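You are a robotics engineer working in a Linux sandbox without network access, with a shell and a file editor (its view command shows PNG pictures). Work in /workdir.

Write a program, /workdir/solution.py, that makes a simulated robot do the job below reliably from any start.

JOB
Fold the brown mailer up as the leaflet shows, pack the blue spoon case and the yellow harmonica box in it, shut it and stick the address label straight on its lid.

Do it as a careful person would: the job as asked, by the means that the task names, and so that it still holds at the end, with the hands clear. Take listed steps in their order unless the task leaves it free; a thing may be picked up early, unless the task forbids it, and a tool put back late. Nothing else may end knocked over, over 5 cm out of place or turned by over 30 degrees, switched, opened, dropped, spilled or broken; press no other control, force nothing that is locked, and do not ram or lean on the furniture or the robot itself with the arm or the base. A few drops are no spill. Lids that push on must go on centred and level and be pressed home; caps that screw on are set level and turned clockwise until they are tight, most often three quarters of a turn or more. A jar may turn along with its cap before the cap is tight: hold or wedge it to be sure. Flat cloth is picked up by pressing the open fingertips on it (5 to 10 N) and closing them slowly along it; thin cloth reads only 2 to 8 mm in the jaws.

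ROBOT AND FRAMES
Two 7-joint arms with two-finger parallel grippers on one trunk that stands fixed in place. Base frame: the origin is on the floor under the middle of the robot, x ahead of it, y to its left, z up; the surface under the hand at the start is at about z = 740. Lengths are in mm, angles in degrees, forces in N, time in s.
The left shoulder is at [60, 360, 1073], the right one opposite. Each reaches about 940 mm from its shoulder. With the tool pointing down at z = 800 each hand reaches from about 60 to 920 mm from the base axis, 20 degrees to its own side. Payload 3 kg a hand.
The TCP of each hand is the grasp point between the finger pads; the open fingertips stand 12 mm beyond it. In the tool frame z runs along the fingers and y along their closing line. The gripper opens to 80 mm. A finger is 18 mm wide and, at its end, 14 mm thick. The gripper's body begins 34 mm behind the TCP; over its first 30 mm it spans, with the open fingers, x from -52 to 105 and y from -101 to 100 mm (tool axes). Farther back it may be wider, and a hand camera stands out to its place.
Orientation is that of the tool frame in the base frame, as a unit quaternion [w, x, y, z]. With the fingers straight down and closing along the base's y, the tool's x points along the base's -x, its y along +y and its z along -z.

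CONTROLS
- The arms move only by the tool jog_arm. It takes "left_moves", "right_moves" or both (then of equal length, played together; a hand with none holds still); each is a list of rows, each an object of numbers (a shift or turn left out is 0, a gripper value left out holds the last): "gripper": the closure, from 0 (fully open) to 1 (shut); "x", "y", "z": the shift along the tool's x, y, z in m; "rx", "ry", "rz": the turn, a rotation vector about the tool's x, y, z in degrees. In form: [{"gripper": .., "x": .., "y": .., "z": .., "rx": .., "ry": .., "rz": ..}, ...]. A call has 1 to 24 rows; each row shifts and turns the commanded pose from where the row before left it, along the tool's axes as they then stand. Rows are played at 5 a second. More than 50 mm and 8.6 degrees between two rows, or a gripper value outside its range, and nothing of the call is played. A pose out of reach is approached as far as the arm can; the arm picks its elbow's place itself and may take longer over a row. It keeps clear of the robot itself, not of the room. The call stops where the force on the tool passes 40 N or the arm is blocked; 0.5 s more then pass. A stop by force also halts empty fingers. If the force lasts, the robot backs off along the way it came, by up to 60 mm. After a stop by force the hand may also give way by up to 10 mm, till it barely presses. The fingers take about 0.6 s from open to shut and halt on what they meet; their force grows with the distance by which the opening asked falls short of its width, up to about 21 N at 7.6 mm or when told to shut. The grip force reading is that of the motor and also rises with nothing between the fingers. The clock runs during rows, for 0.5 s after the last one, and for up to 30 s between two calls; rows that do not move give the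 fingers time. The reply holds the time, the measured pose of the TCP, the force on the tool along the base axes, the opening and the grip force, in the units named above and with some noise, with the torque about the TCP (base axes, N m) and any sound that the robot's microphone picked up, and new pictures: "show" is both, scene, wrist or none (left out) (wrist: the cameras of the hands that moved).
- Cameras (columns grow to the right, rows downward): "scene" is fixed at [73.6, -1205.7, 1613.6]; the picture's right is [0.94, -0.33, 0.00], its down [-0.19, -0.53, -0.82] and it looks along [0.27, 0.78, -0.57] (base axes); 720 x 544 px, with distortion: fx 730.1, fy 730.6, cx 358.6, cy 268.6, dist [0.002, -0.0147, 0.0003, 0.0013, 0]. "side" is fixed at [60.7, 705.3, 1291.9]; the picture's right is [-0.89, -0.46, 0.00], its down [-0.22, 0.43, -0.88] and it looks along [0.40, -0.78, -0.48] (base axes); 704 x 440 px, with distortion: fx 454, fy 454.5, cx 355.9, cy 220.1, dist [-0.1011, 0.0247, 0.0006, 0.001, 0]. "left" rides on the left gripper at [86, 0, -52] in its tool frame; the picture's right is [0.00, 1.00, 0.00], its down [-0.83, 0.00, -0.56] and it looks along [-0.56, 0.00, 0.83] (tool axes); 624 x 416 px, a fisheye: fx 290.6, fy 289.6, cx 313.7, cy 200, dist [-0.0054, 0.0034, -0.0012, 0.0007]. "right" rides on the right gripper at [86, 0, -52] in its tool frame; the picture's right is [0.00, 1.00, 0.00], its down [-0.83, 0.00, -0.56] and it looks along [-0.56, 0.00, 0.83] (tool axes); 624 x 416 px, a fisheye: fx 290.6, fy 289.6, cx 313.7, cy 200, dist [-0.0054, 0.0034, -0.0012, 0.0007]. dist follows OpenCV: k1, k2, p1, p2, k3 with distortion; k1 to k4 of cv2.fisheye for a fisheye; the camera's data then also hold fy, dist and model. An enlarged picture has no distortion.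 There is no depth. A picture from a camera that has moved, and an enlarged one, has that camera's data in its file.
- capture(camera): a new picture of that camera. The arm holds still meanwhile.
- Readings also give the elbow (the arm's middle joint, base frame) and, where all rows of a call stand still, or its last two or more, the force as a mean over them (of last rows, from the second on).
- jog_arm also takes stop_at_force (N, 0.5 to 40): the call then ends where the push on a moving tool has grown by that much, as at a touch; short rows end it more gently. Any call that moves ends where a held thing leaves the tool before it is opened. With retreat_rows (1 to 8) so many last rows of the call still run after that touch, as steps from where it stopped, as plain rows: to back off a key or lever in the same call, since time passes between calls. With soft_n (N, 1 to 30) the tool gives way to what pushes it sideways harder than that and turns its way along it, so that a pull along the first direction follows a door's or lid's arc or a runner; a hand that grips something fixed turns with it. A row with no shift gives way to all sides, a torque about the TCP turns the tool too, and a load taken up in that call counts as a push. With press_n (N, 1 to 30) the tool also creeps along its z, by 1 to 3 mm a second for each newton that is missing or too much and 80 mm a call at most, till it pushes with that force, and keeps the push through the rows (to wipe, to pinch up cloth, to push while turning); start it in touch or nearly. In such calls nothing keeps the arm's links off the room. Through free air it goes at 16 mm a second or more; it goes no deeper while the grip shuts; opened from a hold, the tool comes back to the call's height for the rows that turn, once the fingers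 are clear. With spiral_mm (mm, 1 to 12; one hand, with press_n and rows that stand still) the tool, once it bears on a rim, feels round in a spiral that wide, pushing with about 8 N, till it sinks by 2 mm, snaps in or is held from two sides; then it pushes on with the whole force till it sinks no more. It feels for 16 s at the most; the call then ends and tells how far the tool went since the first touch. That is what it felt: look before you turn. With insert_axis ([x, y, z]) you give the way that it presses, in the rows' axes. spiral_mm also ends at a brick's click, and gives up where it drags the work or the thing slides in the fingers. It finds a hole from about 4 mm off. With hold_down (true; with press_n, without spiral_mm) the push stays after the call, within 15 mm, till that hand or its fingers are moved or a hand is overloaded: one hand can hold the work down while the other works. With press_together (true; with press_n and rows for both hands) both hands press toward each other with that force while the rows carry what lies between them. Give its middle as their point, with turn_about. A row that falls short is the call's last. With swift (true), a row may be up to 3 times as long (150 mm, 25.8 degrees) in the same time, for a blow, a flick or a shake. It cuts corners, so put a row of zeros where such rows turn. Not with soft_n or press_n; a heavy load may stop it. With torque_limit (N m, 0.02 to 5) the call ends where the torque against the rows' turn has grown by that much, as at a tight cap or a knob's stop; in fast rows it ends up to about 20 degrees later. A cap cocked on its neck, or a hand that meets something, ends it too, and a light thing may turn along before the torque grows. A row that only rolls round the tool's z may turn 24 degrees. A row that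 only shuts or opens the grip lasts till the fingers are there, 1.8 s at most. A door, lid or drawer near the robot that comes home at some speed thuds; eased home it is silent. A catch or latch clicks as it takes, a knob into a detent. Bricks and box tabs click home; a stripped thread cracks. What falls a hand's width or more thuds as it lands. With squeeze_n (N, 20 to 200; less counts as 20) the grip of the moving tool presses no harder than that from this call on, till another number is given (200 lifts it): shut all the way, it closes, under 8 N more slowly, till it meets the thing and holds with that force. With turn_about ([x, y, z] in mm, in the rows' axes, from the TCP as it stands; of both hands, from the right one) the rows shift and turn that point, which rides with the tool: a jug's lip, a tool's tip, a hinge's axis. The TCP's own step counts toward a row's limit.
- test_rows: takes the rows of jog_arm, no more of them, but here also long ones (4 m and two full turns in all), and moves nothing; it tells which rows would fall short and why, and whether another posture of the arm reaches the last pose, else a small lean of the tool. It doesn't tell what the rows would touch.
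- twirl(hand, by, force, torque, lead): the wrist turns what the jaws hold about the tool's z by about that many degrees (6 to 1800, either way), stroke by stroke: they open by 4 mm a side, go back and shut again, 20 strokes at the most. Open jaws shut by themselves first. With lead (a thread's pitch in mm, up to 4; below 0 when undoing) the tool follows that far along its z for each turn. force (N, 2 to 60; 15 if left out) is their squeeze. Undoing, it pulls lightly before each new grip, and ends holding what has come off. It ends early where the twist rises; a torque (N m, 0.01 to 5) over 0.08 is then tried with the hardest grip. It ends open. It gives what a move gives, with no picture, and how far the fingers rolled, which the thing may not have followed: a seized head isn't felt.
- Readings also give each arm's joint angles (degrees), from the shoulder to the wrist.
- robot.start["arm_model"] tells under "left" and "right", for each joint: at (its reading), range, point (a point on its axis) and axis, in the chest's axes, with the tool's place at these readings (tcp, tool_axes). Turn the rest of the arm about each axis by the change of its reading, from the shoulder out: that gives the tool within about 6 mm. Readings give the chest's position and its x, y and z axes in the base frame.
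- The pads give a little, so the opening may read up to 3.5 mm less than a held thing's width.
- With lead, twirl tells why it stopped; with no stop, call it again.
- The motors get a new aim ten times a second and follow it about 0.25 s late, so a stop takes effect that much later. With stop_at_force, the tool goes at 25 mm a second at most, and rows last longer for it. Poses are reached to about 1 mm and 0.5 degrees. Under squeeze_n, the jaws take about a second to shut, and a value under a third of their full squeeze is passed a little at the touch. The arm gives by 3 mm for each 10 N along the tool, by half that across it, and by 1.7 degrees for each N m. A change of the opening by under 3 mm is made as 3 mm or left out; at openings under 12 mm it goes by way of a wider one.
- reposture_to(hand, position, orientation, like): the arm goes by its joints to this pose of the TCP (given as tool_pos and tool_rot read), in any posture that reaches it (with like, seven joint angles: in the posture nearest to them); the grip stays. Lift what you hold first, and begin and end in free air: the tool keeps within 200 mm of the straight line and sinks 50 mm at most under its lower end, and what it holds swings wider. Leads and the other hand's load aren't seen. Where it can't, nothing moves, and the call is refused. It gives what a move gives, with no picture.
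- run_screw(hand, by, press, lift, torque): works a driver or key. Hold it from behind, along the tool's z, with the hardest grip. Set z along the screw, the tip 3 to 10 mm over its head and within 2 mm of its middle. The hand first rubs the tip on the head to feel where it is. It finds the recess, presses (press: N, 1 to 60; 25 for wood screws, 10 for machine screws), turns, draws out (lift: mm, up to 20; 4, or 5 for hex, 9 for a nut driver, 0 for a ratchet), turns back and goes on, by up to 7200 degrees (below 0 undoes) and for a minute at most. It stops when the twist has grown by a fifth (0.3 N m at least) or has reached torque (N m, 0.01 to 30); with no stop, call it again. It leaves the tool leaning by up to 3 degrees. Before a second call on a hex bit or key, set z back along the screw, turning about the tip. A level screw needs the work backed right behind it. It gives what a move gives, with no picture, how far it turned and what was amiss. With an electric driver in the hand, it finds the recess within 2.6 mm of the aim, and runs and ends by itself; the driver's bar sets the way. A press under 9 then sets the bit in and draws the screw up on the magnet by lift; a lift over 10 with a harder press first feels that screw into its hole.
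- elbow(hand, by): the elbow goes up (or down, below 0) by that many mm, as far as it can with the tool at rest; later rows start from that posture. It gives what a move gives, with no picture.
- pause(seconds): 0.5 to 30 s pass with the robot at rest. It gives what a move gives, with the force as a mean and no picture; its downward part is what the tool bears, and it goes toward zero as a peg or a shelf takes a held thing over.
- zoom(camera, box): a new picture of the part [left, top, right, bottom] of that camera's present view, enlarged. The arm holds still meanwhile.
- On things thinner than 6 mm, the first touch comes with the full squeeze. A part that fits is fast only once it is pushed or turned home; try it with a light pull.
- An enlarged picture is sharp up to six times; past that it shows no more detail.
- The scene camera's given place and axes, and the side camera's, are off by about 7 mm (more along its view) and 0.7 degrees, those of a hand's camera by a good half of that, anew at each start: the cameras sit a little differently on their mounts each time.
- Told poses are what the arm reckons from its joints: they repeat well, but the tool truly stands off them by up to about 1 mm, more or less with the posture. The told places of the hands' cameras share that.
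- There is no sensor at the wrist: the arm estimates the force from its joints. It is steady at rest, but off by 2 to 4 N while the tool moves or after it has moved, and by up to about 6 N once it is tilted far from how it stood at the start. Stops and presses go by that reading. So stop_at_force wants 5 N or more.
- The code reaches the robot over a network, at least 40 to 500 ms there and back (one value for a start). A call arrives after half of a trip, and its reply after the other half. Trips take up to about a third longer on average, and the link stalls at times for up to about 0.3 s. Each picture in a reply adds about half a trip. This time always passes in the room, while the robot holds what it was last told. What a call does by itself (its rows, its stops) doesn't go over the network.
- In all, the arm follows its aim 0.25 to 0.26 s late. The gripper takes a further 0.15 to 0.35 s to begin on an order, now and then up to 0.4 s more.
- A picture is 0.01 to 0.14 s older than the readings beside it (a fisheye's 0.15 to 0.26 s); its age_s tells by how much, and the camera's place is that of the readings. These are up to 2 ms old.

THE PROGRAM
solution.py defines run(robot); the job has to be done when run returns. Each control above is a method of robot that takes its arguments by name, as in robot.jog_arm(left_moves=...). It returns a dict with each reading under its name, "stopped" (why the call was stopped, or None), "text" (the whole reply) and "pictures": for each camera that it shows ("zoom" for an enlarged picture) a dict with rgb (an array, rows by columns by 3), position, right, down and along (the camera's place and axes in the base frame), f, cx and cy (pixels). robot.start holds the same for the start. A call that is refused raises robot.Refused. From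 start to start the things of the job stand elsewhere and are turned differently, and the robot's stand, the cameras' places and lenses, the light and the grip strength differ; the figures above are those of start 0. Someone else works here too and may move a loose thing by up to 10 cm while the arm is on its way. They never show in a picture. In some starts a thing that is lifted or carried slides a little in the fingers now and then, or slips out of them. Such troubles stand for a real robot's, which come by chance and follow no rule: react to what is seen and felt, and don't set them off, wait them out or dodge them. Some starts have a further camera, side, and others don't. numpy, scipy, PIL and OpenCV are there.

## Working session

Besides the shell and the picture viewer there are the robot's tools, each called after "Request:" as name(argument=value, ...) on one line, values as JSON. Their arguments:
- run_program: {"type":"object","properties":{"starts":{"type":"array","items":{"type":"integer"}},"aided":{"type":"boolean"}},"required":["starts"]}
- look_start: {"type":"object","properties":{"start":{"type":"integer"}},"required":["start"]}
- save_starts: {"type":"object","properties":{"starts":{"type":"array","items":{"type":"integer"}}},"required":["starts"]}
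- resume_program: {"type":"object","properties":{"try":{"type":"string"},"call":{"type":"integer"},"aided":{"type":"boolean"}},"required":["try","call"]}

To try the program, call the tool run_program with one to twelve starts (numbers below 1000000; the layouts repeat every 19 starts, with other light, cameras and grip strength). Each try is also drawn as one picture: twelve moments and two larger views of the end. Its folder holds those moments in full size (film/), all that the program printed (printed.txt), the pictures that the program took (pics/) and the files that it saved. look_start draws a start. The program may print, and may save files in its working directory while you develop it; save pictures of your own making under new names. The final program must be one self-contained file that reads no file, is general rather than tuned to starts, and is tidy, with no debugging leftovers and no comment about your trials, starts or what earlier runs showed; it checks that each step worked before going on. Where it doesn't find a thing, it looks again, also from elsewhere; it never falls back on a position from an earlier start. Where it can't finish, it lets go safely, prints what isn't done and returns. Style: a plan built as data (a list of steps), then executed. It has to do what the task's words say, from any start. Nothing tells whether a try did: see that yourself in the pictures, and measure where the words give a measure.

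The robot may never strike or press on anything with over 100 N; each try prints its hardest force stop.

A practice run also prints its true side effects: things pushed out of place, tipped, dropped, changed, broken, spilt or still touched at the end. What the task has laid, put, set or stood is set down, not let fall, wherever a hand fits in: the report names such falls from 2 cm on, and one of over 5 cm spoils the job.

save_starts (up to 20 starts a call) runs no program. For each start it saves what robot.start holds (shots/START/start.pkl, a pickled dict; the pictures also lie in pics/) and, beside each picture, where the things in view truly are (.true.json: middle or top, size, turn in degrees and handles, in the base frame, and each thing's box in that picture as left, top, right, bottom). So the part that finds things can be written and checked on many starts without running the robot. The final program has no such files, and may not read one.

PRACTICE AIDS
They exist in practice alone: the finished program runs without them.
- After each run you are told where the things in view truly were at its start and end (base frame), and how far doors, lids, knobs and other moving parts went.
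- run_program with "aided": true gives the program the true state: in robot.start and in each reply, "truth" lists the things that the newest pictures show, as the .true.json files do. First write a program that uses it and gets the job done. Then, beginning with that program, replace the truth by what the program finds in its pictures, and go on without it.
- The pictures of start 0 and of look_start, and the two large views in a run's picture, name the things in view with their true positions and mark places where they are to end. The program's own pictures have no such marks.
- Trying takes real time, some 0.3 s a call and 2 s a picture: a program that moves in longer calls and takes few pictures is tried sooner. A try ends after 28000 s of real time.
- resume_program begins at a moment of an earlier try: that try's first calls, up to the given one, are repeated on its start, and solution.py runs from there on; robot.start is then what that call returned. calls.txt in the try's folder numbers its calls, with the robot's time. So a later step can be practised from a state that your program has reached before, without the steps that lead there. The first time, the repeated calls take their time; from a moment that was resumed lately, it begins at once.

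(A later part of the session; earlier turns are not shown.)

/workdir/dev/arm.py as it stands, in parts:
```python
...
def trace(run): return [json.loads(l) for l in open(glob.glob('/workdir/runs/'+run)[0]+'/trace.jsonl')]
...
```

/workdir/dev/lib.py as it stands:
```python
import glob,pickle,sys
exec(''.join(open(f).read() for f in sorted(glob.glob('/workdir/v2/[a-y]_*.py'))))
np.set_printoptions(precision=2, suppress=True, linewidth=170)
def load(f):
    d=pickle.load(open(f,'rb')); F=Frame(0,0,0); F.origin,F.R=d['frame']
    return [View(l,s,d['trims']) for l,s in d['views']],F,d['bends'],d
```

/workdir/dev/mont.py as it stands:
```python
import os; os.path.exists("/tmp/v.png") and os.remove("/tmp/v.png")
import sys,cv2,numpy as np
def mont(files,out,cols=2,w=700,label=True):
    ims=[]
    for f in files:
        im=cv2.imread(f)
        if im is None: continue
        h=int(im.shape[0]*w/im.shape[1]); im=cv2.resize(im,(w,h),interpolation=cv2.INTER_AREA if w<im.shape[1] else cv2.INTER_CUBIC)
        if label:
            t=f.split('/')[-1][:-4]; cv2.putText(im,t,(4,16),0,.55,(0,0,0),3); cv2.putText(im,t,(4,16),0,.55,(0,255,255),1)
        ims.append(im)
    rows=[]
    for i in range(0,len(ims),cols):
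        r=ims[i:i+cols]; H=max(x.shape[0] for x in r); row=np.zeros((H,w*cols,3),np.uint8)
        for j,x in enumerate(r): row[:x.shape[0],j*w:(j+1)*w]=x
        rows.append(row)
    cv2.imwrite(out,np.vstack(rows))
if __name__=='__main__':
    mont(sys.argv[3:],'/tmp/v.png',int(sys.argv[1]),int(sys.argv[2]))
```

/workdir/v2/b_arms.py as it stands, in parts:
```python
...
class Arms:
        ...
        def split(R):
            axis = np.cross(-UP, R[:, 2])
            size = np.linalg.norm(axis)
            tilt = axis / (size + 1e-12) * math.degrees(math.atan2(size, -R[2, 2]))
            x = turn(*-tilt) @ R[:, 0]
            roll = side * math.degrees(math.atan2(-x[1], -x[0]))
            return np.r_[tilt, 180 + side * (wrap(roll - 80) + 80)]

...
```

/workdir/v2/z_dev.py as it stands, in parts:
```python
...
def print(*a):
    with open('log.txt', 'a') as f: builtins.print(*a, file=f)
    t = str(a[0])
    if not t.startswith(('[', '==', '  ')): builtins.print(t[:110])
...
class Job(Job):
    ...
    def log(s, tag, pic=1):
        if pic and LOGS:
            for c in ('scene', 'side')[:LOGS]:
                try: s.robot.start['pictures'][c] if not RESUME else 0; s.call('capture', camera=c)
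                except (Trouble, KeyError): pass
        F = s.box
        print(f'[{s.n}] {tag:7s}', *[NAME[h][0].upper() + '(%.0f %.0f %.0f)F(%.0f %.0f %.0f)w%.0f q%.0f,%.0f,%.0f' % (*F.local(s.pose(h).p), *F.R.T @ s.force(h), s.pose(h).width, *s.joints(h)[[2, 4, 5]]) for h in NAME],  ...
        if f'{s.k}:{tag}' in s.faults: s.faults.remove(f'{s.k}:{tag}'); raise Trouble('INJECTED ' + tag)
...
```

```bash
cd /workdir && cat dev/tr.py; for s in 58 66 52; do echo "#### $s"; grep -B3 -A3 "passed its limit" runs/091_start$s/log.txt | cut -c1-220 | head -14; done
```

```text
import sys,json,glob,numpy as np
np.set_printoptions(precision=0,suppress=True,linewidth=200)
d=glob.glob('/workdir/runs/'+sys.argv[1])[0]; a,b=int(sys.argv[2]),int(sys.argv[3]); H=sys.argv[4] if len(sys.argv)>4 else 'LR'
for l in open(d+'/trace.jsonl'):
    n,c,w,L,R=json.loads(l)
    if a<=n<=b and c not in('capture',):
        print(n,c[:3],[x for x in w if x.split(':')[0] not in('move','go','call','run','<module>')][-1],*[f'{k}{np.array(X[0]).round().astype(int)} F{np.array(X[2]).round().astype(int)} w{X[3]:.0f} q{np.array(X[4]).round().astype(int)}'.replace('  ',' ').replace('  ',' ').replace('[ ','[') for k,X in (('L',L),('R',R)) if k in H])
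#### 58
      site [424. -40.] blocked 0
[20] look    sup 0.91/0.91 moved(-0 0|-0.0) | box(-0 -1 1|-0|0) 
      via [467.6 -88.6] -38 [461.8 -69.8] [424. -40.] cost 21 instead of 36
  TEXT[23] stopped in row 5 (left hand): the force on the tool passed its limit at 40 N (the readings are from after the stop); the commanded pose is now the measured one
lay the blank square: stopped in row 5 (left hand): the force on the tool passed its limit at 40 N (the readings are from after the stop); the commanded pose is now the measured one
   at ['lay_square:770', 'drag:752', 'press:281']
[23] FAILED  L(-142 141 12)F(0 -1 2)w0 q4,-11,11 R(144 139 13)F(1 1 -1)w0 q18,-22,39 box(-0 -1 1|-0|0) 
[33] look    sup 0.90/0.90 moved(-4 -4|-0.9) | box(0 -1 2|-0|0) 
#### 66
      site [ 404. -112.] blocked 0
[93] under   L(-77 -63 48)F(0 2 0)w3 q19,-8,6 R(87 250 82)F(2 -0 3)w0 q11,53,41 box(-1 1 2|1|0) back=30
[101] held    L(-78 -10 17)F(-3 1 18)w70 q-9,-72,12 R(87 249 82)F(1 -0 3)w0 q11,53,41 box(-1 1 1|1|0) fron=85
  TEXT[103] stopped in row 9 (left hand): the force on the tool passed its limit at 40 N (the readings are from after the stop); the commanded pose is now the measured one
raise the back wall: stopped in row 9 (left hand): the force on the tool passed its limit at 40 N (the readings are from after the stop); the commanded pose is now the measured one
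   at ['raise_back:935', 'go:183', 'move:208']
[103] FAILED  L(-78 -11 18)F(2 1 2)w70 q-11,-72,10 R(74 72 209)F(1 -1 4)w0 q15,61,45 box(-2 -23 2|-6|0) lid=7 back=81 ltop=1
[113] look    sup 0.72/0.72 moved(-7 -96|-23.0) base~-35 back~34 | box(1 13 39|1|35) lid=0 back=35 ltop=-0
#### 52
      site [424. -40.] blocked 0
[107] under   L(-77 -63 48)F(1 -0 1)w3 q22,-6,4 R(85 250 82)F(0 0 -0)w0 q22,40,36 box(-1 1 2|1|0) back=31
[115] held    L(-78 -9 17)F(-2 -1 15)w70 q-38,-57,-5 R(86 250 82)F(-0 -1 1)w0 q22,40,37 box(-2 0 1|1|0) fron=86
  TEXT[117] stopped in row 9 (left hand): the force on the tool passed its limit at 40 N (the readings are from after the stop); the commanded pose is now the measured one
raise the back wall: stopped in row 9 (left hand): the force on the tool passed its limit at 40 N (the readings are from after the stop); the commanded pose is now the measured one
   at ['raise_back:935', 'go:183', 'move:208']
[117] FAILED  L(-78 -8 18)F(1 -3 3)w70 q-38,-57,-6 R(73 75 209)F(1 -0 2)w0 q32,60,40 box(-14 -40 2|-9|0) back=75 lid=6 ltop=1
[128] look    sup 0.62/0.62 moved(-60 -119|-25.9) base~-26 back~26 lid~1 | box(-1 10 37|-1|34) back=33 lid=0
```

```bash
cd /workdir && cat > dev/spikes.py <<'E'
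import glob,json,re,numpy as np
np.set_printoptions(precision=0,suppress=True,linewidth=200)
for d in sorted(glob.glob('runs/*/trace.jsonl')):
    d=d[:-12]
    try: log=open(d+'/log.txt').read()
    except: continue
    ev=re.findall(r'TEXT\[(\d+)\] stopped in row (\d+) \((\w+) hand\): the force on the tool passed its limit at (\d+)',log)
    if not ev: continue
    T={}
    for l in open(d+'/trace.jsonl'):
        r=json.loads(l); T[r[0]]=r
    for n,row,h,F in ev:
        n=int(n); k=3 if h=='left' else 4
        if n not in T or n-1 not in T: continue
        w=[x for x in T[n][2] if x.split(':')[0] not in('move','go','call','run','<module>')]
        print(d[5:],n,row,h[0],F,w[-1],'p',np.array(T[n][k][0]),'q',np.array(T[n][k][4]),'F0',np.array(T[n-1][k][2]))
E
python3 dev/spikes.py | sed 's/  */ /g; s/\. / /g; s/\.\]/]/g'; python3 - <<'E'
import pickle
s=pickle.load(open('/workdir/shots/0/start.pkl','rb'))
for j in s['arm_model']['left']['joints']: print(j['range'],j['at'])
E
```

```text
084_start38 94 4 r 40 raise_front:688 p [461 -78 758] q [ 15 43 15 106 8 70 21] F0 [-8 -5 23]
084_start38 165 10 l 40 travel:253 p [424 106 781] q [ -18 31 49 143 81 8 -147] F0 [ 0 2 -1]
084_start38 189 10 l 40 travel:253 p [427 105 781] q [ -11 28 42 142 87 11 -150] F0 [ 0 1 -1]
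084_start38 213 10 l 40 travel:253 p [426 107 781] q [ -9 27 41 143 85 13 -148] F0 [-1 1 -0]
084_start39 68 2 r 40 raise_front:697 p [463 -40 758] q [ 18 45 15 103 10 70 25] F0 [ 5 1 21]
084_start39 92 4 r 40 raise_front:688 p [469 -38 758] q [ 18 46 15 100 10 71 25] F0 [ 0 -0 22]
084_start39 118 3 l 40 raise_front:697 p [331 -45 785] q [ 24 27 27 137 -33 22 80] F0 [-3 0 -3]
084_start40 26 4 r 40 drag:649 p [ 434 -211 757] q [ 9 23 16 149 59 8 -126] F0 [-2 -1 6]
084_start40 68 4 r 40 raise_front:688 p [455 -43 758] q [ 18 44 15 105 11 69 24] F0 [-9 -2 21]
084_start40 94 2 r 40 raise_front:697 p [458 -42 758] q [ 18 45 15 104 10 69 24] F0 [ 3 -4 13]
084_start40 171 12 l 41 raise_back:800 p [427 145 760] q [ -4 28 35 143 88 6 -152] F0 [-4 -2 37]
084_start40 517 11 r 47 shut:1097 p [448 -21 895] q [ 40 14 -2 128 18 47 -63] F0 [ 3 -5 3]
084_start41 58 2 r 40 raise_front:697 p [458 -37 758] q [ 18 45 15 104 12 69 25] F0 [ 1 -3 20]
084_start41 80 2 r 40 raise_front:688 p [462 -38 758] q [ 18 45 15 103 12 70 25] F0 [-4 -3 21]
084_start41 108 3 r 40 raise_front:697 p [468 -38 759] q [ 18 46 15 102 11 70 25] F0 [ 1 -1 17]
085_start38 332 2 l 40 fold_side:923 p [508 93 768] q [ 50 31 -17 130 23 21 17] F0 [-9 6 24]
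086_start43 26 7 r 40 drag:711 p [ 406 -217 757] q [ 27 21 2 150 84 10 -137] F0 [-2 -2 5]
086_start43 47 10 r 40 drag:711 p [ 434 -204 757] q [ 24 22 4 147 72 11 -130] F0 [-1 0 5]
086_start43 70 5 r 40 drag:711 p [ 424 -202 757] q [ 14 23 15 148 73 6 -128] F0 [-2 -2 7]
086_start44 28 5 l 40 drag:711 p [452 65 757] q [ 12 31 22 141 9 2 -64] F0 [-2 0 7]
086_start44 328 10 r 40 travel:255 p [ 418 -109 818] q [ 3 15 27 147 89 26 -147] F0 [-1 1 8]
086_start45 26 4 r 40 drag:711 p [ 404 -202 757] q [ 15 23 18 148 96 2 -137] F0 [ 1 -1 6]
086_start45 49 3 r 40 drag:711 p [ 402 -201 758] q [ 19 22 14 148 96 3 -135] F0 [ 0 -0 5]
086_start45 254 4 r 40 fold_side:972 p [ 503 -151 770] q [ 47 28 -18 136 28 18 5] F0 [-6 -2 28]
086_start45 496 8 l 40 shut:1208 p [414 59 817] q [ -3 21 41 142 94 17 -147] F0 [-3 2 8]
086_start46 27 3 r 40 drag:711 p [ 487 -217 757] q [ -0 26 20 144 38 6 -103] F0 [-0 1 6]
086_start46 61 3 r 40 drag:711 p [ 492 -202 757] q [ 0 27 20 143 30 7 -99] F0 [ 0 -1 6]
086_start46 84 3 r 40 drag:711 p [ 494 -201 757] q [ -1 28 20 143 30 7 -100] F0 [-1 0 7]
086_start47 26 5 r 40 drag:711 p [ 463 -229 757] q [ 7 24 15 146 55 8 -119] F0 [-0 0 4]
086_start47 49 3 r 40 drag:711 p [ 458 -228 757] q [ 5 24 17 147 58 7 -120] F0 [-1 1 5]
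086_start49 26 6 l 40 drag:711 p [520 -2 757] q [ 16 39 19 123 -7 11 -45] F0 [-1 -1 5]
087_start40 8 3 r 40 drag_v:1471 p [ 376 -170 758] q [ 7 23 29 149 95 3 -148] F0 [-2 0 5]
087_start40 22 4 r 40 drag_v:1471 p [ 379 -159 758] q [ -2 27 38 148 94 -2 -148] F0 [-3 -1 6]
087_start40 38 8 r 40 drag_v:1471 p [ 448 -227 757] q [ 2 23 19 149 49 8 -121] F0 [-1 -1 4]
087_start40 53 2 r 40 drag_v:1471 p [ 372 -157 758] q [ 8 25 29 146 108 2 -154] F0 [-4 -2 4]
087_start40 69 2 r 40 drag_v:1471 p [ 372 -173 758] q [ 6 24 30 147 109 2 -158] F0 [-2 -2 6]
087_start40 86 3 r 40 drag_v:1471 p [ 423 -210 757] q [ -1 24 28 151 62 2 -123] F0 [-2 1 5]
087_start40 114 2 r 40 drag_v:1471 p [ 386 -110 755] q [ 52 23 -9 150 25 8 29] F0 [-4 -1 8]
087_start40 124 4 r 40 drag_v:1471 p [ 389 -107 755] q [ 51 23 -9 149 24 8 26] F0 [-3 -3 8]
087_start40 144 3 r 40 drag_v:1471 p [ 387 -111 755] q [ 50 23 -8 150 24 8 25] F0 [-4 -2 9]
087_start40 154 2 r 40 drag_v:1471 p [ 384 -108 756] q [ 52 23 -9 150 25 8 30] F0 [-5 -3 8]
087_start40 164 4 r 40 drag_v:1471 p [ 393 -167 758] q [-18 29 38 159 2 -8 -76] F0 [-3 -3 3]
087_start40 182 2 r 40 drag_v:1471 p [ 375 -176 757] q [-18 29 38 163 3 -14 -70] F0 [-3 -2 4]
087_start40 198 3 r 40 drag_v:1471 p [ 377 -158 758] q [-13 29 35 161 0 -13 -66] F0 [-2 -1 9]
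087_start40 207 4 l 40 drag_v:1471 p [382 -36 758] q [ 21 34 24 140 -9 -3 -41] F0 [-3 0 7]
087_start44 10 5 r 40 drag_v:1471 p [ 400 -134 757] q [ -1 28 38 148 67 -2 -125] F0 [-1 3 5]
087_start44 18 9 l 40 drag_v:1471 p [398 13 757] q [ 11 33 29 143 2 -2 -61] F0 [-1 1 6]
087_start44 26 8 r 40 drag_v:1471 p [ 409 -119 757] q [ 1 29 36 147 60 -1 -119] F0 [-4 -0 5]
087_start44 42 7 r 40 drag_v:1471 p [ 458 -189 757] q [ 2 26 22 147 41 6 -109] F0 [-0 0 4]
087_start44 59 2 r 40 drag_v:1471 p [ 385 -118 757] q [ -11 36 51 149 67 -15 -119] F0 [-1 1 6]
087_start44 75 2 r 40 drag_v:1471 p [ 388 -135 757] q [-12 32 44 156 35 -12 -90] F0 [-2 -1 6]
087_start44 92 2 r 40 drag_v:1471 p [ 432 -171 757] q [ -6 27 31 152 25 -3 -86] F0 [-1 1 5]
087_start44 155 4 r 40 drag_v:1471 p [413 -71 755] q [ 44 26 -3 143 7 11 28] F0 [-3 0 7]
087_start44 165 4 r 40 drag_v:1471 p [402 -56 755] q [ 49 26 -5 142 10 12 44] F0 [-3 0 7]
087_start44 173 3 r 40 drag_v:1471 p [ 405 -124 757] q [ -8 30 32 154 -7 -7 -61] F0 [0 1 2]
087_start44 189 2 r 40 drag_v:1471 p [ 393 -136 757] q [ -8 29 31 157 -8 -11 -56] F0 [-0 1 3]
087_start44 198 4 r 40 drag_v:1471 p [ 392 -117 757] q [ -6 30 30 155 -13 -8 -56] F0 [-3 1 7]
087_start44 207 3 r 44 drag_v:1471 p [ 401 -121 757] q [ -6 30 30 154 -12 -8 -55] F0 [-2 -0 8]
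087_start46 8 3 r 40 drag_v:1471 p [ 435 -153 758] q [ -9 31 40 148 54 -7 -107] F0 [ 0 -0 5]
087_start46 23 2 r 40 drag_v:1471 p [ 436 -144 758] q [ -7 32 40 147 57 -7 -108] F0 [-1 2 8]
087_start46 55 2 r 40 drag_v:1471 p [ 446 -141 758] q [ -2 30 34 145 54 -1 -109] F0 [1 0 6]
087_start46 62 2 l 40 drag_v:1471 p [453 -11 758] q [ 13 37 26 133 -3 3 -53] F0 [-1 -0 5]
087_start46 69 3 r 40 drag_v:1471 p [ 454 -153 757] q [ -2 28 30 145 48 2 -110] F0 [ 1 -1 7]
087_start46 85 3 r 40 drag_v:1471 p [ 499 -193 757] q [ 4 28 18 141 34 8 -100] F0 [-1 1 7]
087_start46 124 7 r 40 drag_v:1471 p [464 -80 755] q [ 50 30 -12 136 21 17 18] F0 [-2 -2 10]
087_start46 144 2 r 40 drag_v:1471 p [455 -93 755] q [ 50 28 -12 138 22 15 24] F0 [-1 -2 9]
087_start46 163 2 r 40 drag_v:1471 p [ 445 -149 757] q [-10 31 37 149 31 -4 -91] F0 [-1 1 5]
087_start46 178 4 r 40 drag_v:1471 p [ 461 -162 757] q [-11 30 34 147 23 1 -94] F0 [0 1 4]
087_start46 187 4 r 40 drag_v:1471 p [ 450 -144 758] q [-10 30 35 148 22 -0 -91] F0 [-1 -2 10]
087_start46 195 2 r 40 drag_v:1471 p [ 444 -146 758] q [-10 31 36 150 26 -5 -86] F0 [-1 -2 11]
087_start47 9 4 r 40 drag_v:1471 p [ 420 -164 758] q [-15 30 40 155 25 -9 -86] F0 [-1 0 4]
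087_start47 24 5 r 40 drag_v:1471 p [ 427 -150 757] q [-12 30 38 152 21 -6 -85] F0 [-1 -0 4]
087_start47 39 4 r 40 drag_v:1471 p [ 467 -222 757] q [-14 27 29 150 12 1 -84] F0 [-3 -0 5]
087_start47 56 3 r 40 drag_v:1471 p [ 424 -150 757] q [-12 30 37 153 17 -7 -80] F0 [-2 1 4]
087_start47 71 2 r 40 drag_v:1471 p [ 421 -164 757] q [-15 30 37 155 13 -8 -77] F0 [-0 -0 4]
087_start47 87 2 r 40 drag_v:1471 p [ 460 -204 757] q [-14 28 29 151 4 -1 -73] F0 [-0 0 5]
087_start47 106 8 r 40 drag_v:1471 p [ 442 -103 755] q [ 33 26 0 142 -1 12 32] F0 [-2 -1 8]
087_start47 147 4 r 40 drag_v:1471 p [ 449 -102 755] q [ 30 26 3 141 -6 13 28] F0 [-2 1 6]
087_start47 165 3 r 40 drag_v:1471 p [ 429 -154 757] q [-15 31 30 153 -20 -6 -53] F0 [-1 -0 2]
087_start47 180 3 r 40 drag_v:1471 p [ 434 -168 757] q [-20 31 32 152 -25 -4 -54] F0 [-1 0 2]
087_start47 198 2 r 40 drag_v:1471 p [ 421 -153 758] q [-12 30 28 154 -22 -8 -47] F0 [-2 -2 8]
087_start47 207 2 l 40 drag_v:1471 p [430 -20 757] q [ 15 36 25 136 -4 0 -50] F0 [-3 2 8]
087_start48 8 3 r 40 drag_v:1471 p [408 -44 757] q [ 12 32 30 146 22 -9 -64] F0 [-1 -3 5]
087_start48 23 5 r 40 drag_v:1471 p [426 -37 757] q [ 10 32 28 143 14 -3 -66] F0 [-1 -3 4]
087_start48 40 9 r 40 drag_v:1471 p [ 499 -101 757] q [ 3 33 24 136 4 10 -76] F0 [ 0 -3 4]
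087_start48 57 4 r 40 drag_v:1471 p [451 -32 757] q [ 6 35 29 137 3 4 -70] F0 [ 0 -2 6]
087_start48 64 4 l 40 drag_v:1471 p [430 89 758] q [ -2 31 33 147 13 -2 -76] F0 [ 0 -0 4]
087_start48 71 2 r 40 drag_v:1471 p [424 -45 757] q [ 9 32 28 144 7 -5 -59] F0 [-1 -2 7]
087_start48 127 10 r 40 drag_v:1471 p [446 34 755] q [ 49 34 -3 124 5 22 34] F0 [-2 -3 9]
087_start48 148 3 r 40 drag_v:1471 p [434 20 755] q [ 51 32 -4 128 7 20 43] F0 [-2 -3 8]
087_start48 158 3 r 40 drag_v:1471 p [429 27 755] q [ 53 32 -5 128 8 20 49] F0 [-1 -4 7]
087_start48 166 3 r 40 drag_v:1471 p [427 -44 758] q [ 7 33 26 144 -11 -5 -45] F0 [ 1 -2 5]
087_start48 184 2 r 40 drag_v:1471 p [420 -49 758] q [ 7 32 26 145 -12 -6 -43] F0 [-0 -1 4]
087_start48 202 3 r 40 drag_v:1471 p [426 -33 757] q [ 7 34 26 142 -15 -4 -42] F0 [-2 -3 9]
087_start48 211 2 l 40 drag_v:1471 p [425 97 758] q [ -4 32 33 149 5 -4 -70] F0 [-1 -1 6]
088_start43 43 4 r 40 drag_v:1468 p [ 480 -256 752] q [ -2 25 11 146 -27 10 -48] F0 [-2 0 3]
088_start45 44 8 r 40 drag_v:1468 p [ 558 -206 753] q [ -7 34 20 129 -31 22 -50] F0 [-0 -1 -0]
089_start50 234 3 r 40 travel:255 p [406 -72 794] q [ 14 20 25 150 20 1 -70] F0 [ 5 -17 -0]
089_start51 141 11 l 40 raise_back:905 p [385 -15 758] q [ 82 34 -33 138 -44 1 105] F0 [ 0 4 17]
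089_start53 275 10 l 42 fold_side:986 p [517 -43 816] q [ 25 32 17 121 57 16 -15] F0 [-2 4 1]
089_start54 293 5 l 42 fold_side:987 p [502 26 807] q [ 23 27 15 129 56 16 -17] F0 [-2 20 24]
089_start56 171 8 l 40 raise_back:903 p [428 8 758] q [-106 -35 148 136 -50 -2 100] F0 [-1 7 17]
089_start62 57 5 l 40 raise_front:803 p [290 -71 755] q [ 72 29 -12 136 -55 13 117] F0 [ 0 -0 0]
089_start62 281 10 l 42 fold_side:986 p [502 86 814] q [ 12 23 18 134 65 20 -33] F0 [-1 2 2]
089_start68 477 5 r 40 press_label:1366 p [ 457 -111 813] q [ -5 21 33 142 -29 24 -39] F0 [ 1 -0 0]
090_start51 23 5 l 40 press:281 p [498 117 753] q [ 10 31 15 133 -26 18 -44] F0 [1 1 0]
090_start55 134 7 l 42 fold_ears:949 p [460 90 787] q [ 13 24 19 143 6 10 -65] F0 [ 1 6 -0]
090_start55 247 8 r 40 fold_side:1003 p [ 497 -105 822] q [ 8 21 21 137 66 23 -36] F0 [-4 -1 6]
090_start55 283 10 r 41 fold_side:1003 p [ 496 -106 818] q [ 3 22 25 137 65 21 -36] F0 [-1 0 2]
090_start56 118 6 r 40 fold_ears:948 p [ 635 -210 787] q [-14 39 26 114 7 34 -78] F0 [-2 1 1]
090_start56 135 6 r 40 fold_ears:948 p [ 634 -210 785] q [-12 39 24 114 10 34 -79] F0 [-3 -1 -0]
090_start56 152 6 r 40 fold_ears:948 p [ 634 -212 787] q [-10 38 22 114 12 35 -82] F0 [-2 -2 0]
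090_start68 245 7 l 40 let_go:1447 p [518 1 848] q [ 50 24 -12 128 -11 17 51] F0 [ 1 1 -0]
090_start68 248 2 r 40 travel:256 p [ 486 -199 904] q [ 45 1 -25 146 1 33 18] F0 [ 0 -2 -0]
091_start52 117 9 l 40 raise_back:935 p [421 34 758] q [ 77 35 -38 139 -57 -6 107] F0 [-1 3 14]
091_start53 453 4 r 48 shut:1293 p [455 -94 879] q [ 8 8 24 142 4 32 -62] F0 [ 3 -4 12]
091_start53 496 2 r 50 shut:1293 p [407 -92 879] q [ 16 2 22 151 10 25 -46] F0 [-1 -0 5]
091_start58 23 5 l 40 press:281 p [442 110 752] q [ 27 26 4 143 -11 11 4] F0 [-0 -2 2]
091_start61 373 11 l 40 shut:1289 p [415 79 818] q [ 11 16 24 145 93 25 -148] F0 [ 2 -1 9]
091_start61 386 3 r 61 shut:1286 p [465 -36 951] q [ 9 12 26 122 11 60 -60] F0 [-2 -3 20]
091_start61 402 3 r 47 shut:1286 p [467 -35 951] q [ 9 12 26 122 11 60 -60] F0 [-3 -4 16]
091_start66 103 9 l 40 raise_back:935 p [391 -35 758] q [ 58 31 -11 131 -72 10 119] F0 [ 1 4 17]Traceback (most recent call last):
  File "<stdin>", line 3, in <module>
KeyError: 'joints'
```

```bash
cd /workdir && sed 's/ q[-0-9,]*//g' runs/091_start53/log.txt | awk '/^== 8 /{f=1} /^== 15 /{f=0} f' | cut -c1-200 | grep -v "z1[0-9]\|z[0-9] "; echo; sed 's/ q[-0-9,]*//g' runs/091_start67/log.txt | awk '/^== 0 /{f=1} /^== 1 /{f=0} /^== 12 /{f=1} /^== 15 /{f=0} f' | cut -c1-200
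```

```text
== 8 fold the left side (call 200, 378 s) 
[204] pinch   L(-99 24 39)F(-1 -3 -2)w3 R(75 -65 48)F(-2 1 1)w3 box(3 0 2|-0|0) fron=89
[210] look    sup 0.34/0.34 moved(5 1|0.9) | box(-2 -1 2|-1|0) 
[212] rolled  L(-255 -29 101)F(-2 -1 -1)w0 R(92 -67 57)F(-2 0 -0)w3 box(8 -1 43|-1|24) 
[216] astride L(-94 -29 61)F(-4 -1 0)w57 R(70 -66 48)F(2 -0 -1)w3 box(-1 -1 1|-1|0) lwall=90 linne=11 ltop=74
[217] 240     L(-89 -28 31)F(-3 0 -1)w37 R(70 -66 48)F(2 0 -1)w3 box(-1 -1 2|-1|0) linne=46 ltop=99
[218] 250     L(-93 -28 31)F(-3 -1 -2)w26 R(70 -66 48)F(1 1 -0)w3 box(-1 -0 2|-1|0) linne=59
[221] shut    L(-100 -28 37)F(-2 -2 -4)w15 R(70 -66 48)F(1 2 1)w3 box(-2 -0 3|-1|1) linne=95 ltop=76
[226] shut    L(-102 -28 34)F(-5 0 -6)w10 R(70 -66 49)F(3 0 3)w3 box(-2 -0 4|-1|1) linne=109 ltop=71
  TEXT[228] heard: click, click
[230] seated  L(-99 -28 28)F(-2 -3 11)w16 R(70 -66 48)F(1 1 0)w3 box(-1 -1 2|-1|0) linne=96 ltop=83
[237] look    sup 0.50/0.50 moved(0 4|-1.1) | box(-1 -6 2|0|0) 
      shows left wall 0.72 of 2723
      shows right wall -0.13 of 620
fold the left side: the right side has sprung open
   at ['fold_second_side:1077', 'require:41']
[237] FAILED  L(-140 23 242)F(-2 -1 -2)w80 R(71 -69 48)F(1 -0 1)w3 box(-1 -6 2|0|0) 
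[246] look    sup 0.46/0.46 moved(-1 -1|0.2) lwall~92 ltop~83 linne~102 | box(0 -5 1|-0|0) 
[252] look    sup 0.46/0.46 moved(-0 0|0.1) | box(0 -5 1|-0|0) 
      shows left wall 0.77 of 3350
      shows right wall 0.09 of 3244
== 9 lay the lid back (call 252, 468 s) 
      site [468. -80.] blocked 0
[256] pinch   L(-140 27 242)F(-1 -1 -4)w80 R(76 -64 47)F(-1 1 1)w3 box(-0 -1 2|-0|0) 
      via [ 510.  -123.3] -87 [ 489.  -101.7] [468. -80.] cost 16 instead of 16
[261] look    sup 0.51/0.50 moved(2 5|-0.3) | box(-1 -5 2|0|0) 
[265] tuck    L(-52 64 221)F(-1 -2 -1)w3 R(75 -69 47)F(-1 0 0)w3 box(-1 -5 2|0|0) lid=-2
[267] back    L(-52 178 50)F(-1 -2 2)w3 R(76 -69 48)F(-0 1 1)w3 box(-1 -5 2|0|0) back=86 lid=-108 tuck=112
lay the lid back: INJECTED back
   at ['lay_lid_back:1118', 'log:1559']
[267] FAILED  L(-52 178 50)F(-1 -2 2)w3 R(76 -69 48)F(-0 1 1)w3 box(-1 -5 2|0|0) 
[276] look    sup 0.58/0.57 moved(-2 -7|0.5) lid~-65 tuck~55 | box(0 1 1|-0|0) back=90 lid=-64 tuck=60
      site [468. -80.] blocked 0
[280] pinch   L(-138 27 242)F(-0 -1 -3)w80 R(76 -64 47)F(-1 -0 2)w3 box(0 1 2|-0|0) 
[284] look    sup 0.43/0.43 moved(1 -0|0.5) | box(-1 -0 2|-1|0) 
[288] tuck    L(-52 177 149)F(-1 -3 -3)w3 R(73 -64 47)F(-1 2 1)w3 box(-1 1 2|-1|0) tuck=64
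[290] back    L(-52 180 51)F(-3 2 -2)w3 R(74 -65 47)F(1 -1 1)w3 box(-1 -0 2|-1|0) lid=-110 tuck=112
== 10 fold the right wing (call 291, 534 s) 
[299] wing    L(-52 187 108)F(-1 -2 -2)w3 R(64 139 92)F(-0 -1 2)w0 box(1 -9 14|0|11) rwing=165 lid=-72 tuck=85
[309] look    sup 0.54/0.54 moved(2 1|0.4) lid~-63 tuck~59 | box(0 1 1|-0|0) rwing=94 lid=-64 tuck=65
      shows right wing 0.90 of 3098
== 11 fold the left wing (call 309, 565 s) 
[313] tuck    L(-142 22 241)F(-1 -1 -2)w80 R(52 174 153)F(0 -1 3)w3 box(0 -1 2|-0|0) 
[319] wing    L(-65 140 92)F(-2 -1 -1)w0 R(52 188 107)F(0 -0 -0)w3 box(0 -13 19|-0|16) lid=-69 lwing=159 tuck=86
[328] look    sup 0.56/0.55 moved(-1 -4|-0.2) lid~-62 tuck~59 | box(1 1 1|0|0) lid=-63 lwing=91 tuck=65
      shows left wing 0.92 of 3273
== 12 pack the spoon case (call 328, 600 s) 
[332] look    sup 0.58/0.58 moved(1 0|-0.1) | box(-0 1 1|0|0) 
      the spoon case at [513.  205.6 745. ] supports 0.69 0.40
[339] the spoon case off (-1.1 1.2 11.0|-0.4) tilt 0
      close support 0.87 [-2.4 -0.1 -3.2]
[342] the spoon case off (1.3 1.3 14.2|-0.4) tilt 0
[345] got     L(-286 55 27)F(-1 -2 -3)w42 R(100 -43 77)F(0 -3 11)w0 box(-0 1 1|0|0) 
[350] down    L(1 10 28)F(-1 0 0)w42 R(100 -43 77)F(1 -3 11)w0 box(-0 1 1|0|0) 
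pack the spoon case: INJECTED down
   at ['pack:1206', 'log:1559']
[352] FAILED  L(-286 55 27)F(-1 -2 3)w42 R(100 -43 77)F(0 -3 11)w0 box(-0 1 1|0|0) lwing=68
[359] look    sup 0.56/0.55 moved(-0 -0|0.3) lid~-67 | box(0 1 1|-0|0) lid=-68 lwing=73
[363] look    sup 0.57/0.56 moved(-0 -0|-0.0) | box(0 1 1|-0|0) 
      the spoon case at [514.8 205.4 745. ] supports 0.70 0.40
[370] the spoon case off (0.2 0.8 11.0|0.5) tilt 0
      close support 0.93 [-1.1 -0.2 -3.6]
[373] the spoon case off (1.3 1.0 14.6|0.5) tilt 0
[376] got     L(-287 58 27)F(-1 -2 -2)w41 R(100 -44 77)F(0 -3 13)w0 box(0 1 1|-0|0) 
[381] down    L(-0 10 29)F(-1 -1 1)w41 R(100 -44 77)F(-0 -3 13)w0 box(0 1 1|-0|0) 
[384] put     L(-0 9 111)F(-1 -1 -2)w48 R(100 -44 77)F(-0 -2 13)w0 box(0 1 1|-0|0) 
[384] the spoon case off (-0.6 10.3 14.0|-0.2) tilt 0
== 13 push it to the back (call 384, 684 s) 
[387] look    sup 0.43/0.43 moved(2 2|0.3) lid~-68 tuck~62 | box(-2 -0 1|-0|0) 
[391] pushed  L(-0 7 33)F(-1 -4 -1)w0 R(98 -46 77)F(-0 -1 12)w0 box(-2 1 1|-0|0) 
[392] up      L(-0 2 112)F(-2 -2 -3)w0 R(98 -46 77)F(-0 -1 12)w0 box(-2 1 1|-0|0) 
[392] the spoon case off (-3.2 41.8 14.0|-0.5) tilt 0
== 14 pack the harmonica box (call 392, 698 s) 
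[395] look    sup 0.43/0.43 moved(0 -0|0.1) tuck~61 | box(-3 1 1|-1|0) 
      the harmonica box at [577.5 264.8 745. ] supports 0.99 0.41
[398] the harmonica box off (0.4 0.2 12.0|-0.5) tilt 0
      close support 0.88 [-0.8 -0.2 -1.1]
[401] the harmonica box off (1.3 0.5 13.1|-0.6) tilt 0
[404] got     L(-346 123 29)F(-1 -2 -1)w34 R(97 -46 77)F(-0 -1 12)w0 box(-3 1 1|-1|0) 
[409] down    L(0 -16 31)F(0 -1 -1)w34 R(97 -46 77)F(-0 -1 12)w0 box(-3 -0 1|-1|0) 
[412] put     L(-1 -16 113)F(-1 -2 -2)w39 R(97 -46 77)F(-0 -1 11)w0 box(-3 -0 1|-1|0) 
[412] the harmonica box off (-1.0 -15.2 15.0|0.5) tilt 0

== 0 survey the table (call 0, 0 s) 
      the mailer at [422.1  21.1 740. ] supports 0.96 0.89 0.09 0.08
[14] look    sup 0.96/0.96 moved(-1 1|0.1) | box(0 0 1|-0|0) 
      trims [-2.   1.6  1.5  0.2  0.2 -0. ] [ 3.8 -0.5  4.6  0.4  0.   0.3]
      the spoon case at [387.9 390.3 745. ] supports 0.45 0.52 0.44 0.47
[14] the spoon case off (-2.3 3.6 11.0|0.3) tilt 0
      the harmonica box at [429.4 316.6 745. ] supports 0.84 0.89 0.82 0.60
[14] the harmonica box off (-0.2 0.5 12.0|0.4) tilt 0
      the label at [ 398.8 -406.9  815. ] supports 1.00 1.00 1.00 1.00
[14] the label off (-2.3 -0.3 0.0|-0.1) tilt 0
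== 12 pack the spoon case (call 272, 508 s) 
[276] look    sup 0.68/0.68 moved(0 -0|0.0) | box(1 1 1|-0|0) 
      the spoon case at [384.5 391.7 745. ] supports 0.41 0.11
[284] the spoon case NOT FOUND
      the spoon case at [394.6 402.  745. ] supports 0.29 0.05
[288] the spoon case NOT FOUND
      the spoon case at [382.8 384.1 745. ] supports 0.58 0.11
[291] the spoon case off (5.3 5.9 11.0|0.5) tilt 0
      the spoon case at [361.2 375.7 745. ] supports 0.28 0.08
[295] the spoon case NOT FOUND
      the spoon case at [383.4 393.7 745. ] supports 0.38 0.06
[300] the spoon case NOT FOUND
      the spoon case at [384.2 397.4 745. ] supports 0.68 0.25
[303] the spoon case off (-3.1 -4.4 11.0|1.0) tilt 0
      the spoon case at [384.1 391.8 745. ] supports 0.40 0.12
[308] the spoon case NOT FOUND
      the spoon case at [692.  76. 745.] supports 0.00 0.00
[311] the spoon case NOT FOUND
pack the spoon case: the spoon case was not found
   at ['pack:1195', 'pick:1169', 'find:689']
[311] FAILED  L(62 42 352)F(-0 0 0)w80 R(102 -43 77)F(-0 0 11)w0 box(1 2 1|-0|0) 
[318] look    sup 0.68/0.67 moved(0 0|0.0) tuck~57 | box(1 1 1|-0|0) 
[322] look    sup 0.68/0.68 moved(-0 0|0.0) | box(1 1 1|-0|0) 
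      the spoon case at [392.5 405.4 745. ] supports 0.28 0.06
[329] the spoon case NOT FOUND
      the spoon case at [382.4 384.2 745. ] supports 0.58 0.09
[332] the spoon case off (5.6 5.7 11.0|0.9) tilt 0
      the spoon case at [388.7 394.1 745. ] supports 0.53 0.14
[337] the spoon case off (-5.1 0.9 11.0|-0.1) tilt 0
      close support 0.79 [-8.2  0.1 -5.8]
[340] the spoon case off (3.1 0.8 16.8|-0.2) tilt 0
      the spoon case at [382.9 390.3 745. ] supports 0.45 0.12
[344] the spoon case NOT FOUND
      the spoon case at [381.8 393.3 745. ] supports 0.50 0.12
[348] the spoon case off (1.1 -2.3 11.0|0.4) tilt 0
      the spoon case at [392.7 397.4 745. ] supports 0.49 0.21
[353] the spoon case NOT FOUND
      the spoon case at [382.4 384.3 745. ] supports 0.57 0.11
[357] the spoon case off (5.5 5.6 11.0|0.7) tilt 0
      the spoon case at [388.5 394.5 745. ] supports 0.45 0.22
[362] the spoon case NOT FOUND
      the spoon case at [383.4 392.7 745. ] supports 0.49 0.07
[366] the spoon case NOT FOUND
      the spoon case at [384.6 397.7 745. ] supports 0.63 0.15
[369] the spoon case off (-3.6 -4.4 11.0|0.8) tilt 0
      the spoon case at [386.  399.5 745. ] supports 0.40 0.11
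[374] the spoon case NOT FOUND
      the spoon case at [692.  76. 745.] supports 0.00 0.00
[377] the spoon case NOT FOUND
pack the spoon case: the spoon case was not found
   at ['pack:1195', 'pick:1169', 'find:689']
[377] FAILED  L(62 44 354)F(0 1 0)w80 R(100 -44 77)F(1 2 12)w0 box(1 2 1|1|0) 
[385] look    sup 0.68/0.68 moved(1 -0|0.0) | box(2 2 1|1|0) 
[389] look    sup 0.69/0.69 moved(0 0|0.0) | box(2 2 1|1|0) 
      the spoon case at [385.  395.7 745. ] supports 0.50 0.03
[397] the spoon case NOT FOUND
      the spoon case at [382.5 383.8 745. ] supports 0.58 0.12
[400] the spoon case off (5.7 6.0 11.0|1.0) tilt 0
      the spoon case at [387.4 397.3 745. ] supports 0.32 0.15
[405] the spoon case NOT FOUND
      the spoon case at [383.4 393.1 745. ] supports 0.44 0.07
[410] the spoon case NOT FOUND
      the spoon case at [385.4 397.6 745. ] supports 0.63 0.15
[413] the spoon case off (-4.2 -3.9 11.0|1.2) tilt 0
      the spoon case at [384.4 391.9 745. ] supports 0.51 0.10
[418] the spoon case off (-0.3 0.3 11.0|-0.2) tilt 0
      close support 0.73 [-2.7 -0.1 -5.5]
[421] the spoon case off (2.4 0.5 16.5|-0.2) tilt 0
[424] got     L(-388 -76 28)F(2 1 1)w41 R(98 -44 71)F(1 1 2)w0 box(5 -0 1|2|0) rinne=90
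[430] down    L(1 10 30)F(2 0 3)w41 R(98 -44 71)F(1 1 2)w0 box(18 -1 4|-2|2) 
[433] put     L(0 10 112)F(1 2 -0)w48 R(98 -44 71)F(1 1 3)w0 box(18 -0 1|-2|0) lid=-65
[433] the spoon case off (1.4 10.6 14.0|0.6) tilt 0
== 13 push it to the back (call 433, 762 s) 
[438] look    sup 0.74/0.74 moved(18 -1|-2.0) lid~-67 tuck~59 | box(-1 0 1|-0|0) 
[447] pushed  L(-0 6 31)F(2 -1 3)w0 R(98 -43 77)F(0 2 9)w0 box(0 2 1|-1|0) 
[448] up      L(-1 -0 111)F(1 0 -0)w0 R(98 -43 77)F(0 1 9)w0 box(0 2 1|-1|0) 
[448] the spoon case off (-18.6 40.7 14.0|2.6) tilt 0
== 14 pack the harmonica box (call 448, 785 s) 
[451] look    sup 0.72/0.72 moved(0 2|-1.1) tuck~58 | box(-0 0 1|-0|0) 
      the harmonica box at [428.9 316.7 745. ] supports 0.86 0.44
[454] the harmonica box off (0.2 0.2 12.0|0.1) tilt 0
      close support 0.93 [ 0.9 -0.1 -0.8]
[457] the harmonica box off (-0.7 0.3 12.8|-0.0) tilt 0
[460] got     L(-332 -49 30)F(2 -0 2)w34 R(98 -44 77)F(1 -0 9)w0 box(-0 0 1|-0|0) 
[465] down    L(0 -18 31)F(3 2 2)w34 R(98 -44 77)F(1 0 9)w0 box(-0 0 1|-0|0) 
[468] put     L(-1 -18 112)F(1 1 -2)w39 R(98 -44 77)F(1 1 8)w0 box(-0 0 1|1|0) 
[468] the harmonica box off (-2.2 -17.8 15.0|-0.3) tilt 0
```

```bash
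cd /workdir && ls runs/091_start67/fit*.jpg | tr '\n' ' ' | sed 's/runs.091_start67.//g'; ls runs/091_start67/pics | sed -n 30,50p | tr '\n' ' '; ls runs/091_start61/fit38*; cat dev/goods.py | head -40; cat dev/merit.py
```

```text
fit014l.jpg fit014r.jpg fit020l.jpg fit020r.jpg fit036l.jpg fit036r.jpg fit064l.jpg fit064r.jpg fit072r.jpg fit086r.jpg fit109l.jpg fit109r.jpg fit118r.jpg fit132r.jpg fit142l.jpg fit155l.jpg fit158l.jpg fit168r.jpg fit190r.jpg fit200l.jpg fit224l.jpg fit229l.jpg fit253l.jpg fit253r.jpg fit272l.jpg fit272r.jpg fit276l.jpg fit276r.jpg fit291l.jpg fit303l.jpg fit318l.jpg fit318r.jpg fit322l.jpg fit322r.jpg fit332l.jpg fit337l.jpg fit340l.jpg fit348l.jpg fit357l.jpg fit369l.jpg fit385l.jpg fit385r.jpg fit389l.jpg fit389r.jpg fit400l.jpg fit413l.jpg fit418l.jpg fit421l.jpg fit433l.jpg fit438l.jpg fit448l.jpg fit451l.jpg fit454l.jpg fit457l.jpg fit468l.jpg fit476l.jpg fit476r.jpg fit494r.jpg fit514l.jpg fit514r.jpg fit518l.jpg fit518r.jpg fit521r.jpg fit533r.jpg fit537r.jpg fit541r.jpg fit547r.jpg fit553l.jpg fit553r.jpg fit571l.jpg fit571r.jpg 079_left.png 080_right.json 080_right.png 090_right.json 090_right.png 108_right.json 108_right.png 135_left.json 135_left.png 136_right.json 136_right.png 146_right.json 146_right.png 163_right.json 163_right.png 174_left.json 174_left.png 189_left.json 189_left.png 192_left.json 192_left.png runs/091_start61/fit380.pkl
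runs/091_start61/fit380l.jpg
runs/091_start61/fit380r.jpg
"""all candidate detections of the goods in survey views, with their inner colour against the table's"""
import sys,json,re; A=sys.argv[1:]
exec(open('/workdir/dev/lib.py').read())
from PIL import Image
from multiprocessing import Pool
TRUE={'the spoon case': 'blue spoon case', 'the harmonica box': 'yellow harmonica box'}
def survey_views(run):
    f=sorted(glob.glob(run+'/fit*.pkl'))[0]; d=pickle.load(open(f,'rb')); n=int(f[-7:-4]); V=[]
    for p in sorted(glob.glob(run+'/pics/*_[lr]*.png')):
        k=int(p.split('/')[-1][:3])
        if 0<k<=n+1:
            lens=json.load(open(p[:-4]+'.json')); lens['rgb']=np.array(Image.open(p).convert('RGB')); V.append(View(lens,LEFT if 'left' in p else RIGHT,d['trims']))
    return V,d
def one(run):
    V,d=survey_views(run); clear=np.array(Image.open(run+'/map.png'))[::-1,::-1].T>0; out=[]
    for shape in (SPOON_CASE,HARMONICA_BOX):
        t=d['truth'].get(TRUE[shape.name])
        for start,view in candidates(V,shape,TRAY,180,~clear&REACH)[:4]:
            r=fit([view],shape,start,reaches=(8,5,3,3))
            if r.support['all']<.5: continue
            u,v=np.meshgrid(span(-45,45,5),span(-10,10,5)); px=view.pixels(r.frame.world(np.dstack([u,v,0*u+shape.height])))
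            c=np.nanmedian(view.sample(view.rgb,px).reshape(-1,3),0)
            top=plan_view(view,view.rgb,0)[clear]; tb=np.nanmedian(top,0)
            err=np.linalg.norm(r.frame.origin[:2]-t['centre'][:2]) if t else -1
            out.append((run[-11:],shape.name[4:9],err<25,round(r.support['all'],2),r.frame.origin[:2].round(),c.round(),tb.round()))
    return out
runs=[r for r in sorted(glob.glob('/workdir/runs/08[3-9]*')) if glob.glob(r+'/map.png')]
R=sum(Pool(8).map(one,runs),[]); pickle.dump(R,open('/tmp/goods.pkl','wb'))
for name in('spoon','harmo'):
    for ok in (True,False):
        S=[r for r in R if r[1]==name and r[2]==ok]; C=np.array([np.log((r[5]+4)/(r[6]+4)) for r in S]); D=np.array([np.log((r[5]+4)) for r in S])
        print(name,ok,len(S))
        if ok:
            for lab,X in(('rel',C),('abs',D)): print('  ',lab,'r/g',np.percentile(X[:,0]-X[:,1],[0,5,50,95,100]),'b/g',np.percentile(X[:,2]-X[:,1],[0,5,50,95,100]),'g',np.percentile(X[:,1],[0,50,100]))
        else:
            for r,c in list(zip(S,C))[:22]: print('    ',r[0],r[3],r[4],r[5],'%.2f %.2f %.2f'%(c[0]-c[1],c[2]-c[1],c[1]))
"""merit of the saved fits (all near truth), by stage"""
import sys; __name__='x'; sys.argv=sys.argv[:1]
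exec(open('/workdir/dev/bench.py').read())
R={}
class J: pass
for f,d,T,b,stage in cases('/workdir/runs/08[4-9]*/fit*.pkl'):
    j=J(); j.views=[View(l,s,d['trims']) for l,s in d['views']]; F=Frame(0,0,0); F.origin,F.R=d['frame']
    if not F.near(T,6,3): continue
    toll=-Job.merit(j,Fit(F,d['bends'],{'all':0})); R.setdefault(stage,[]).append((toll,f[14:]))
for k,v in R.items(): v.sort(); print(k,len(v),np.percentile([a for a,_ in v],[50,90,99])*100,[(round(a,2),f) for a,f in v[-3:]])
```

```bash
cd /workdir && python3 dev/mont.py 2 1240 runs/091_start67/fit337l.jpg runs/091_start67/fit340l.jpg runs/091_start61/fit380l.jpg runs/091_start61/fit380r.jpg
```

```text
(no output)
```

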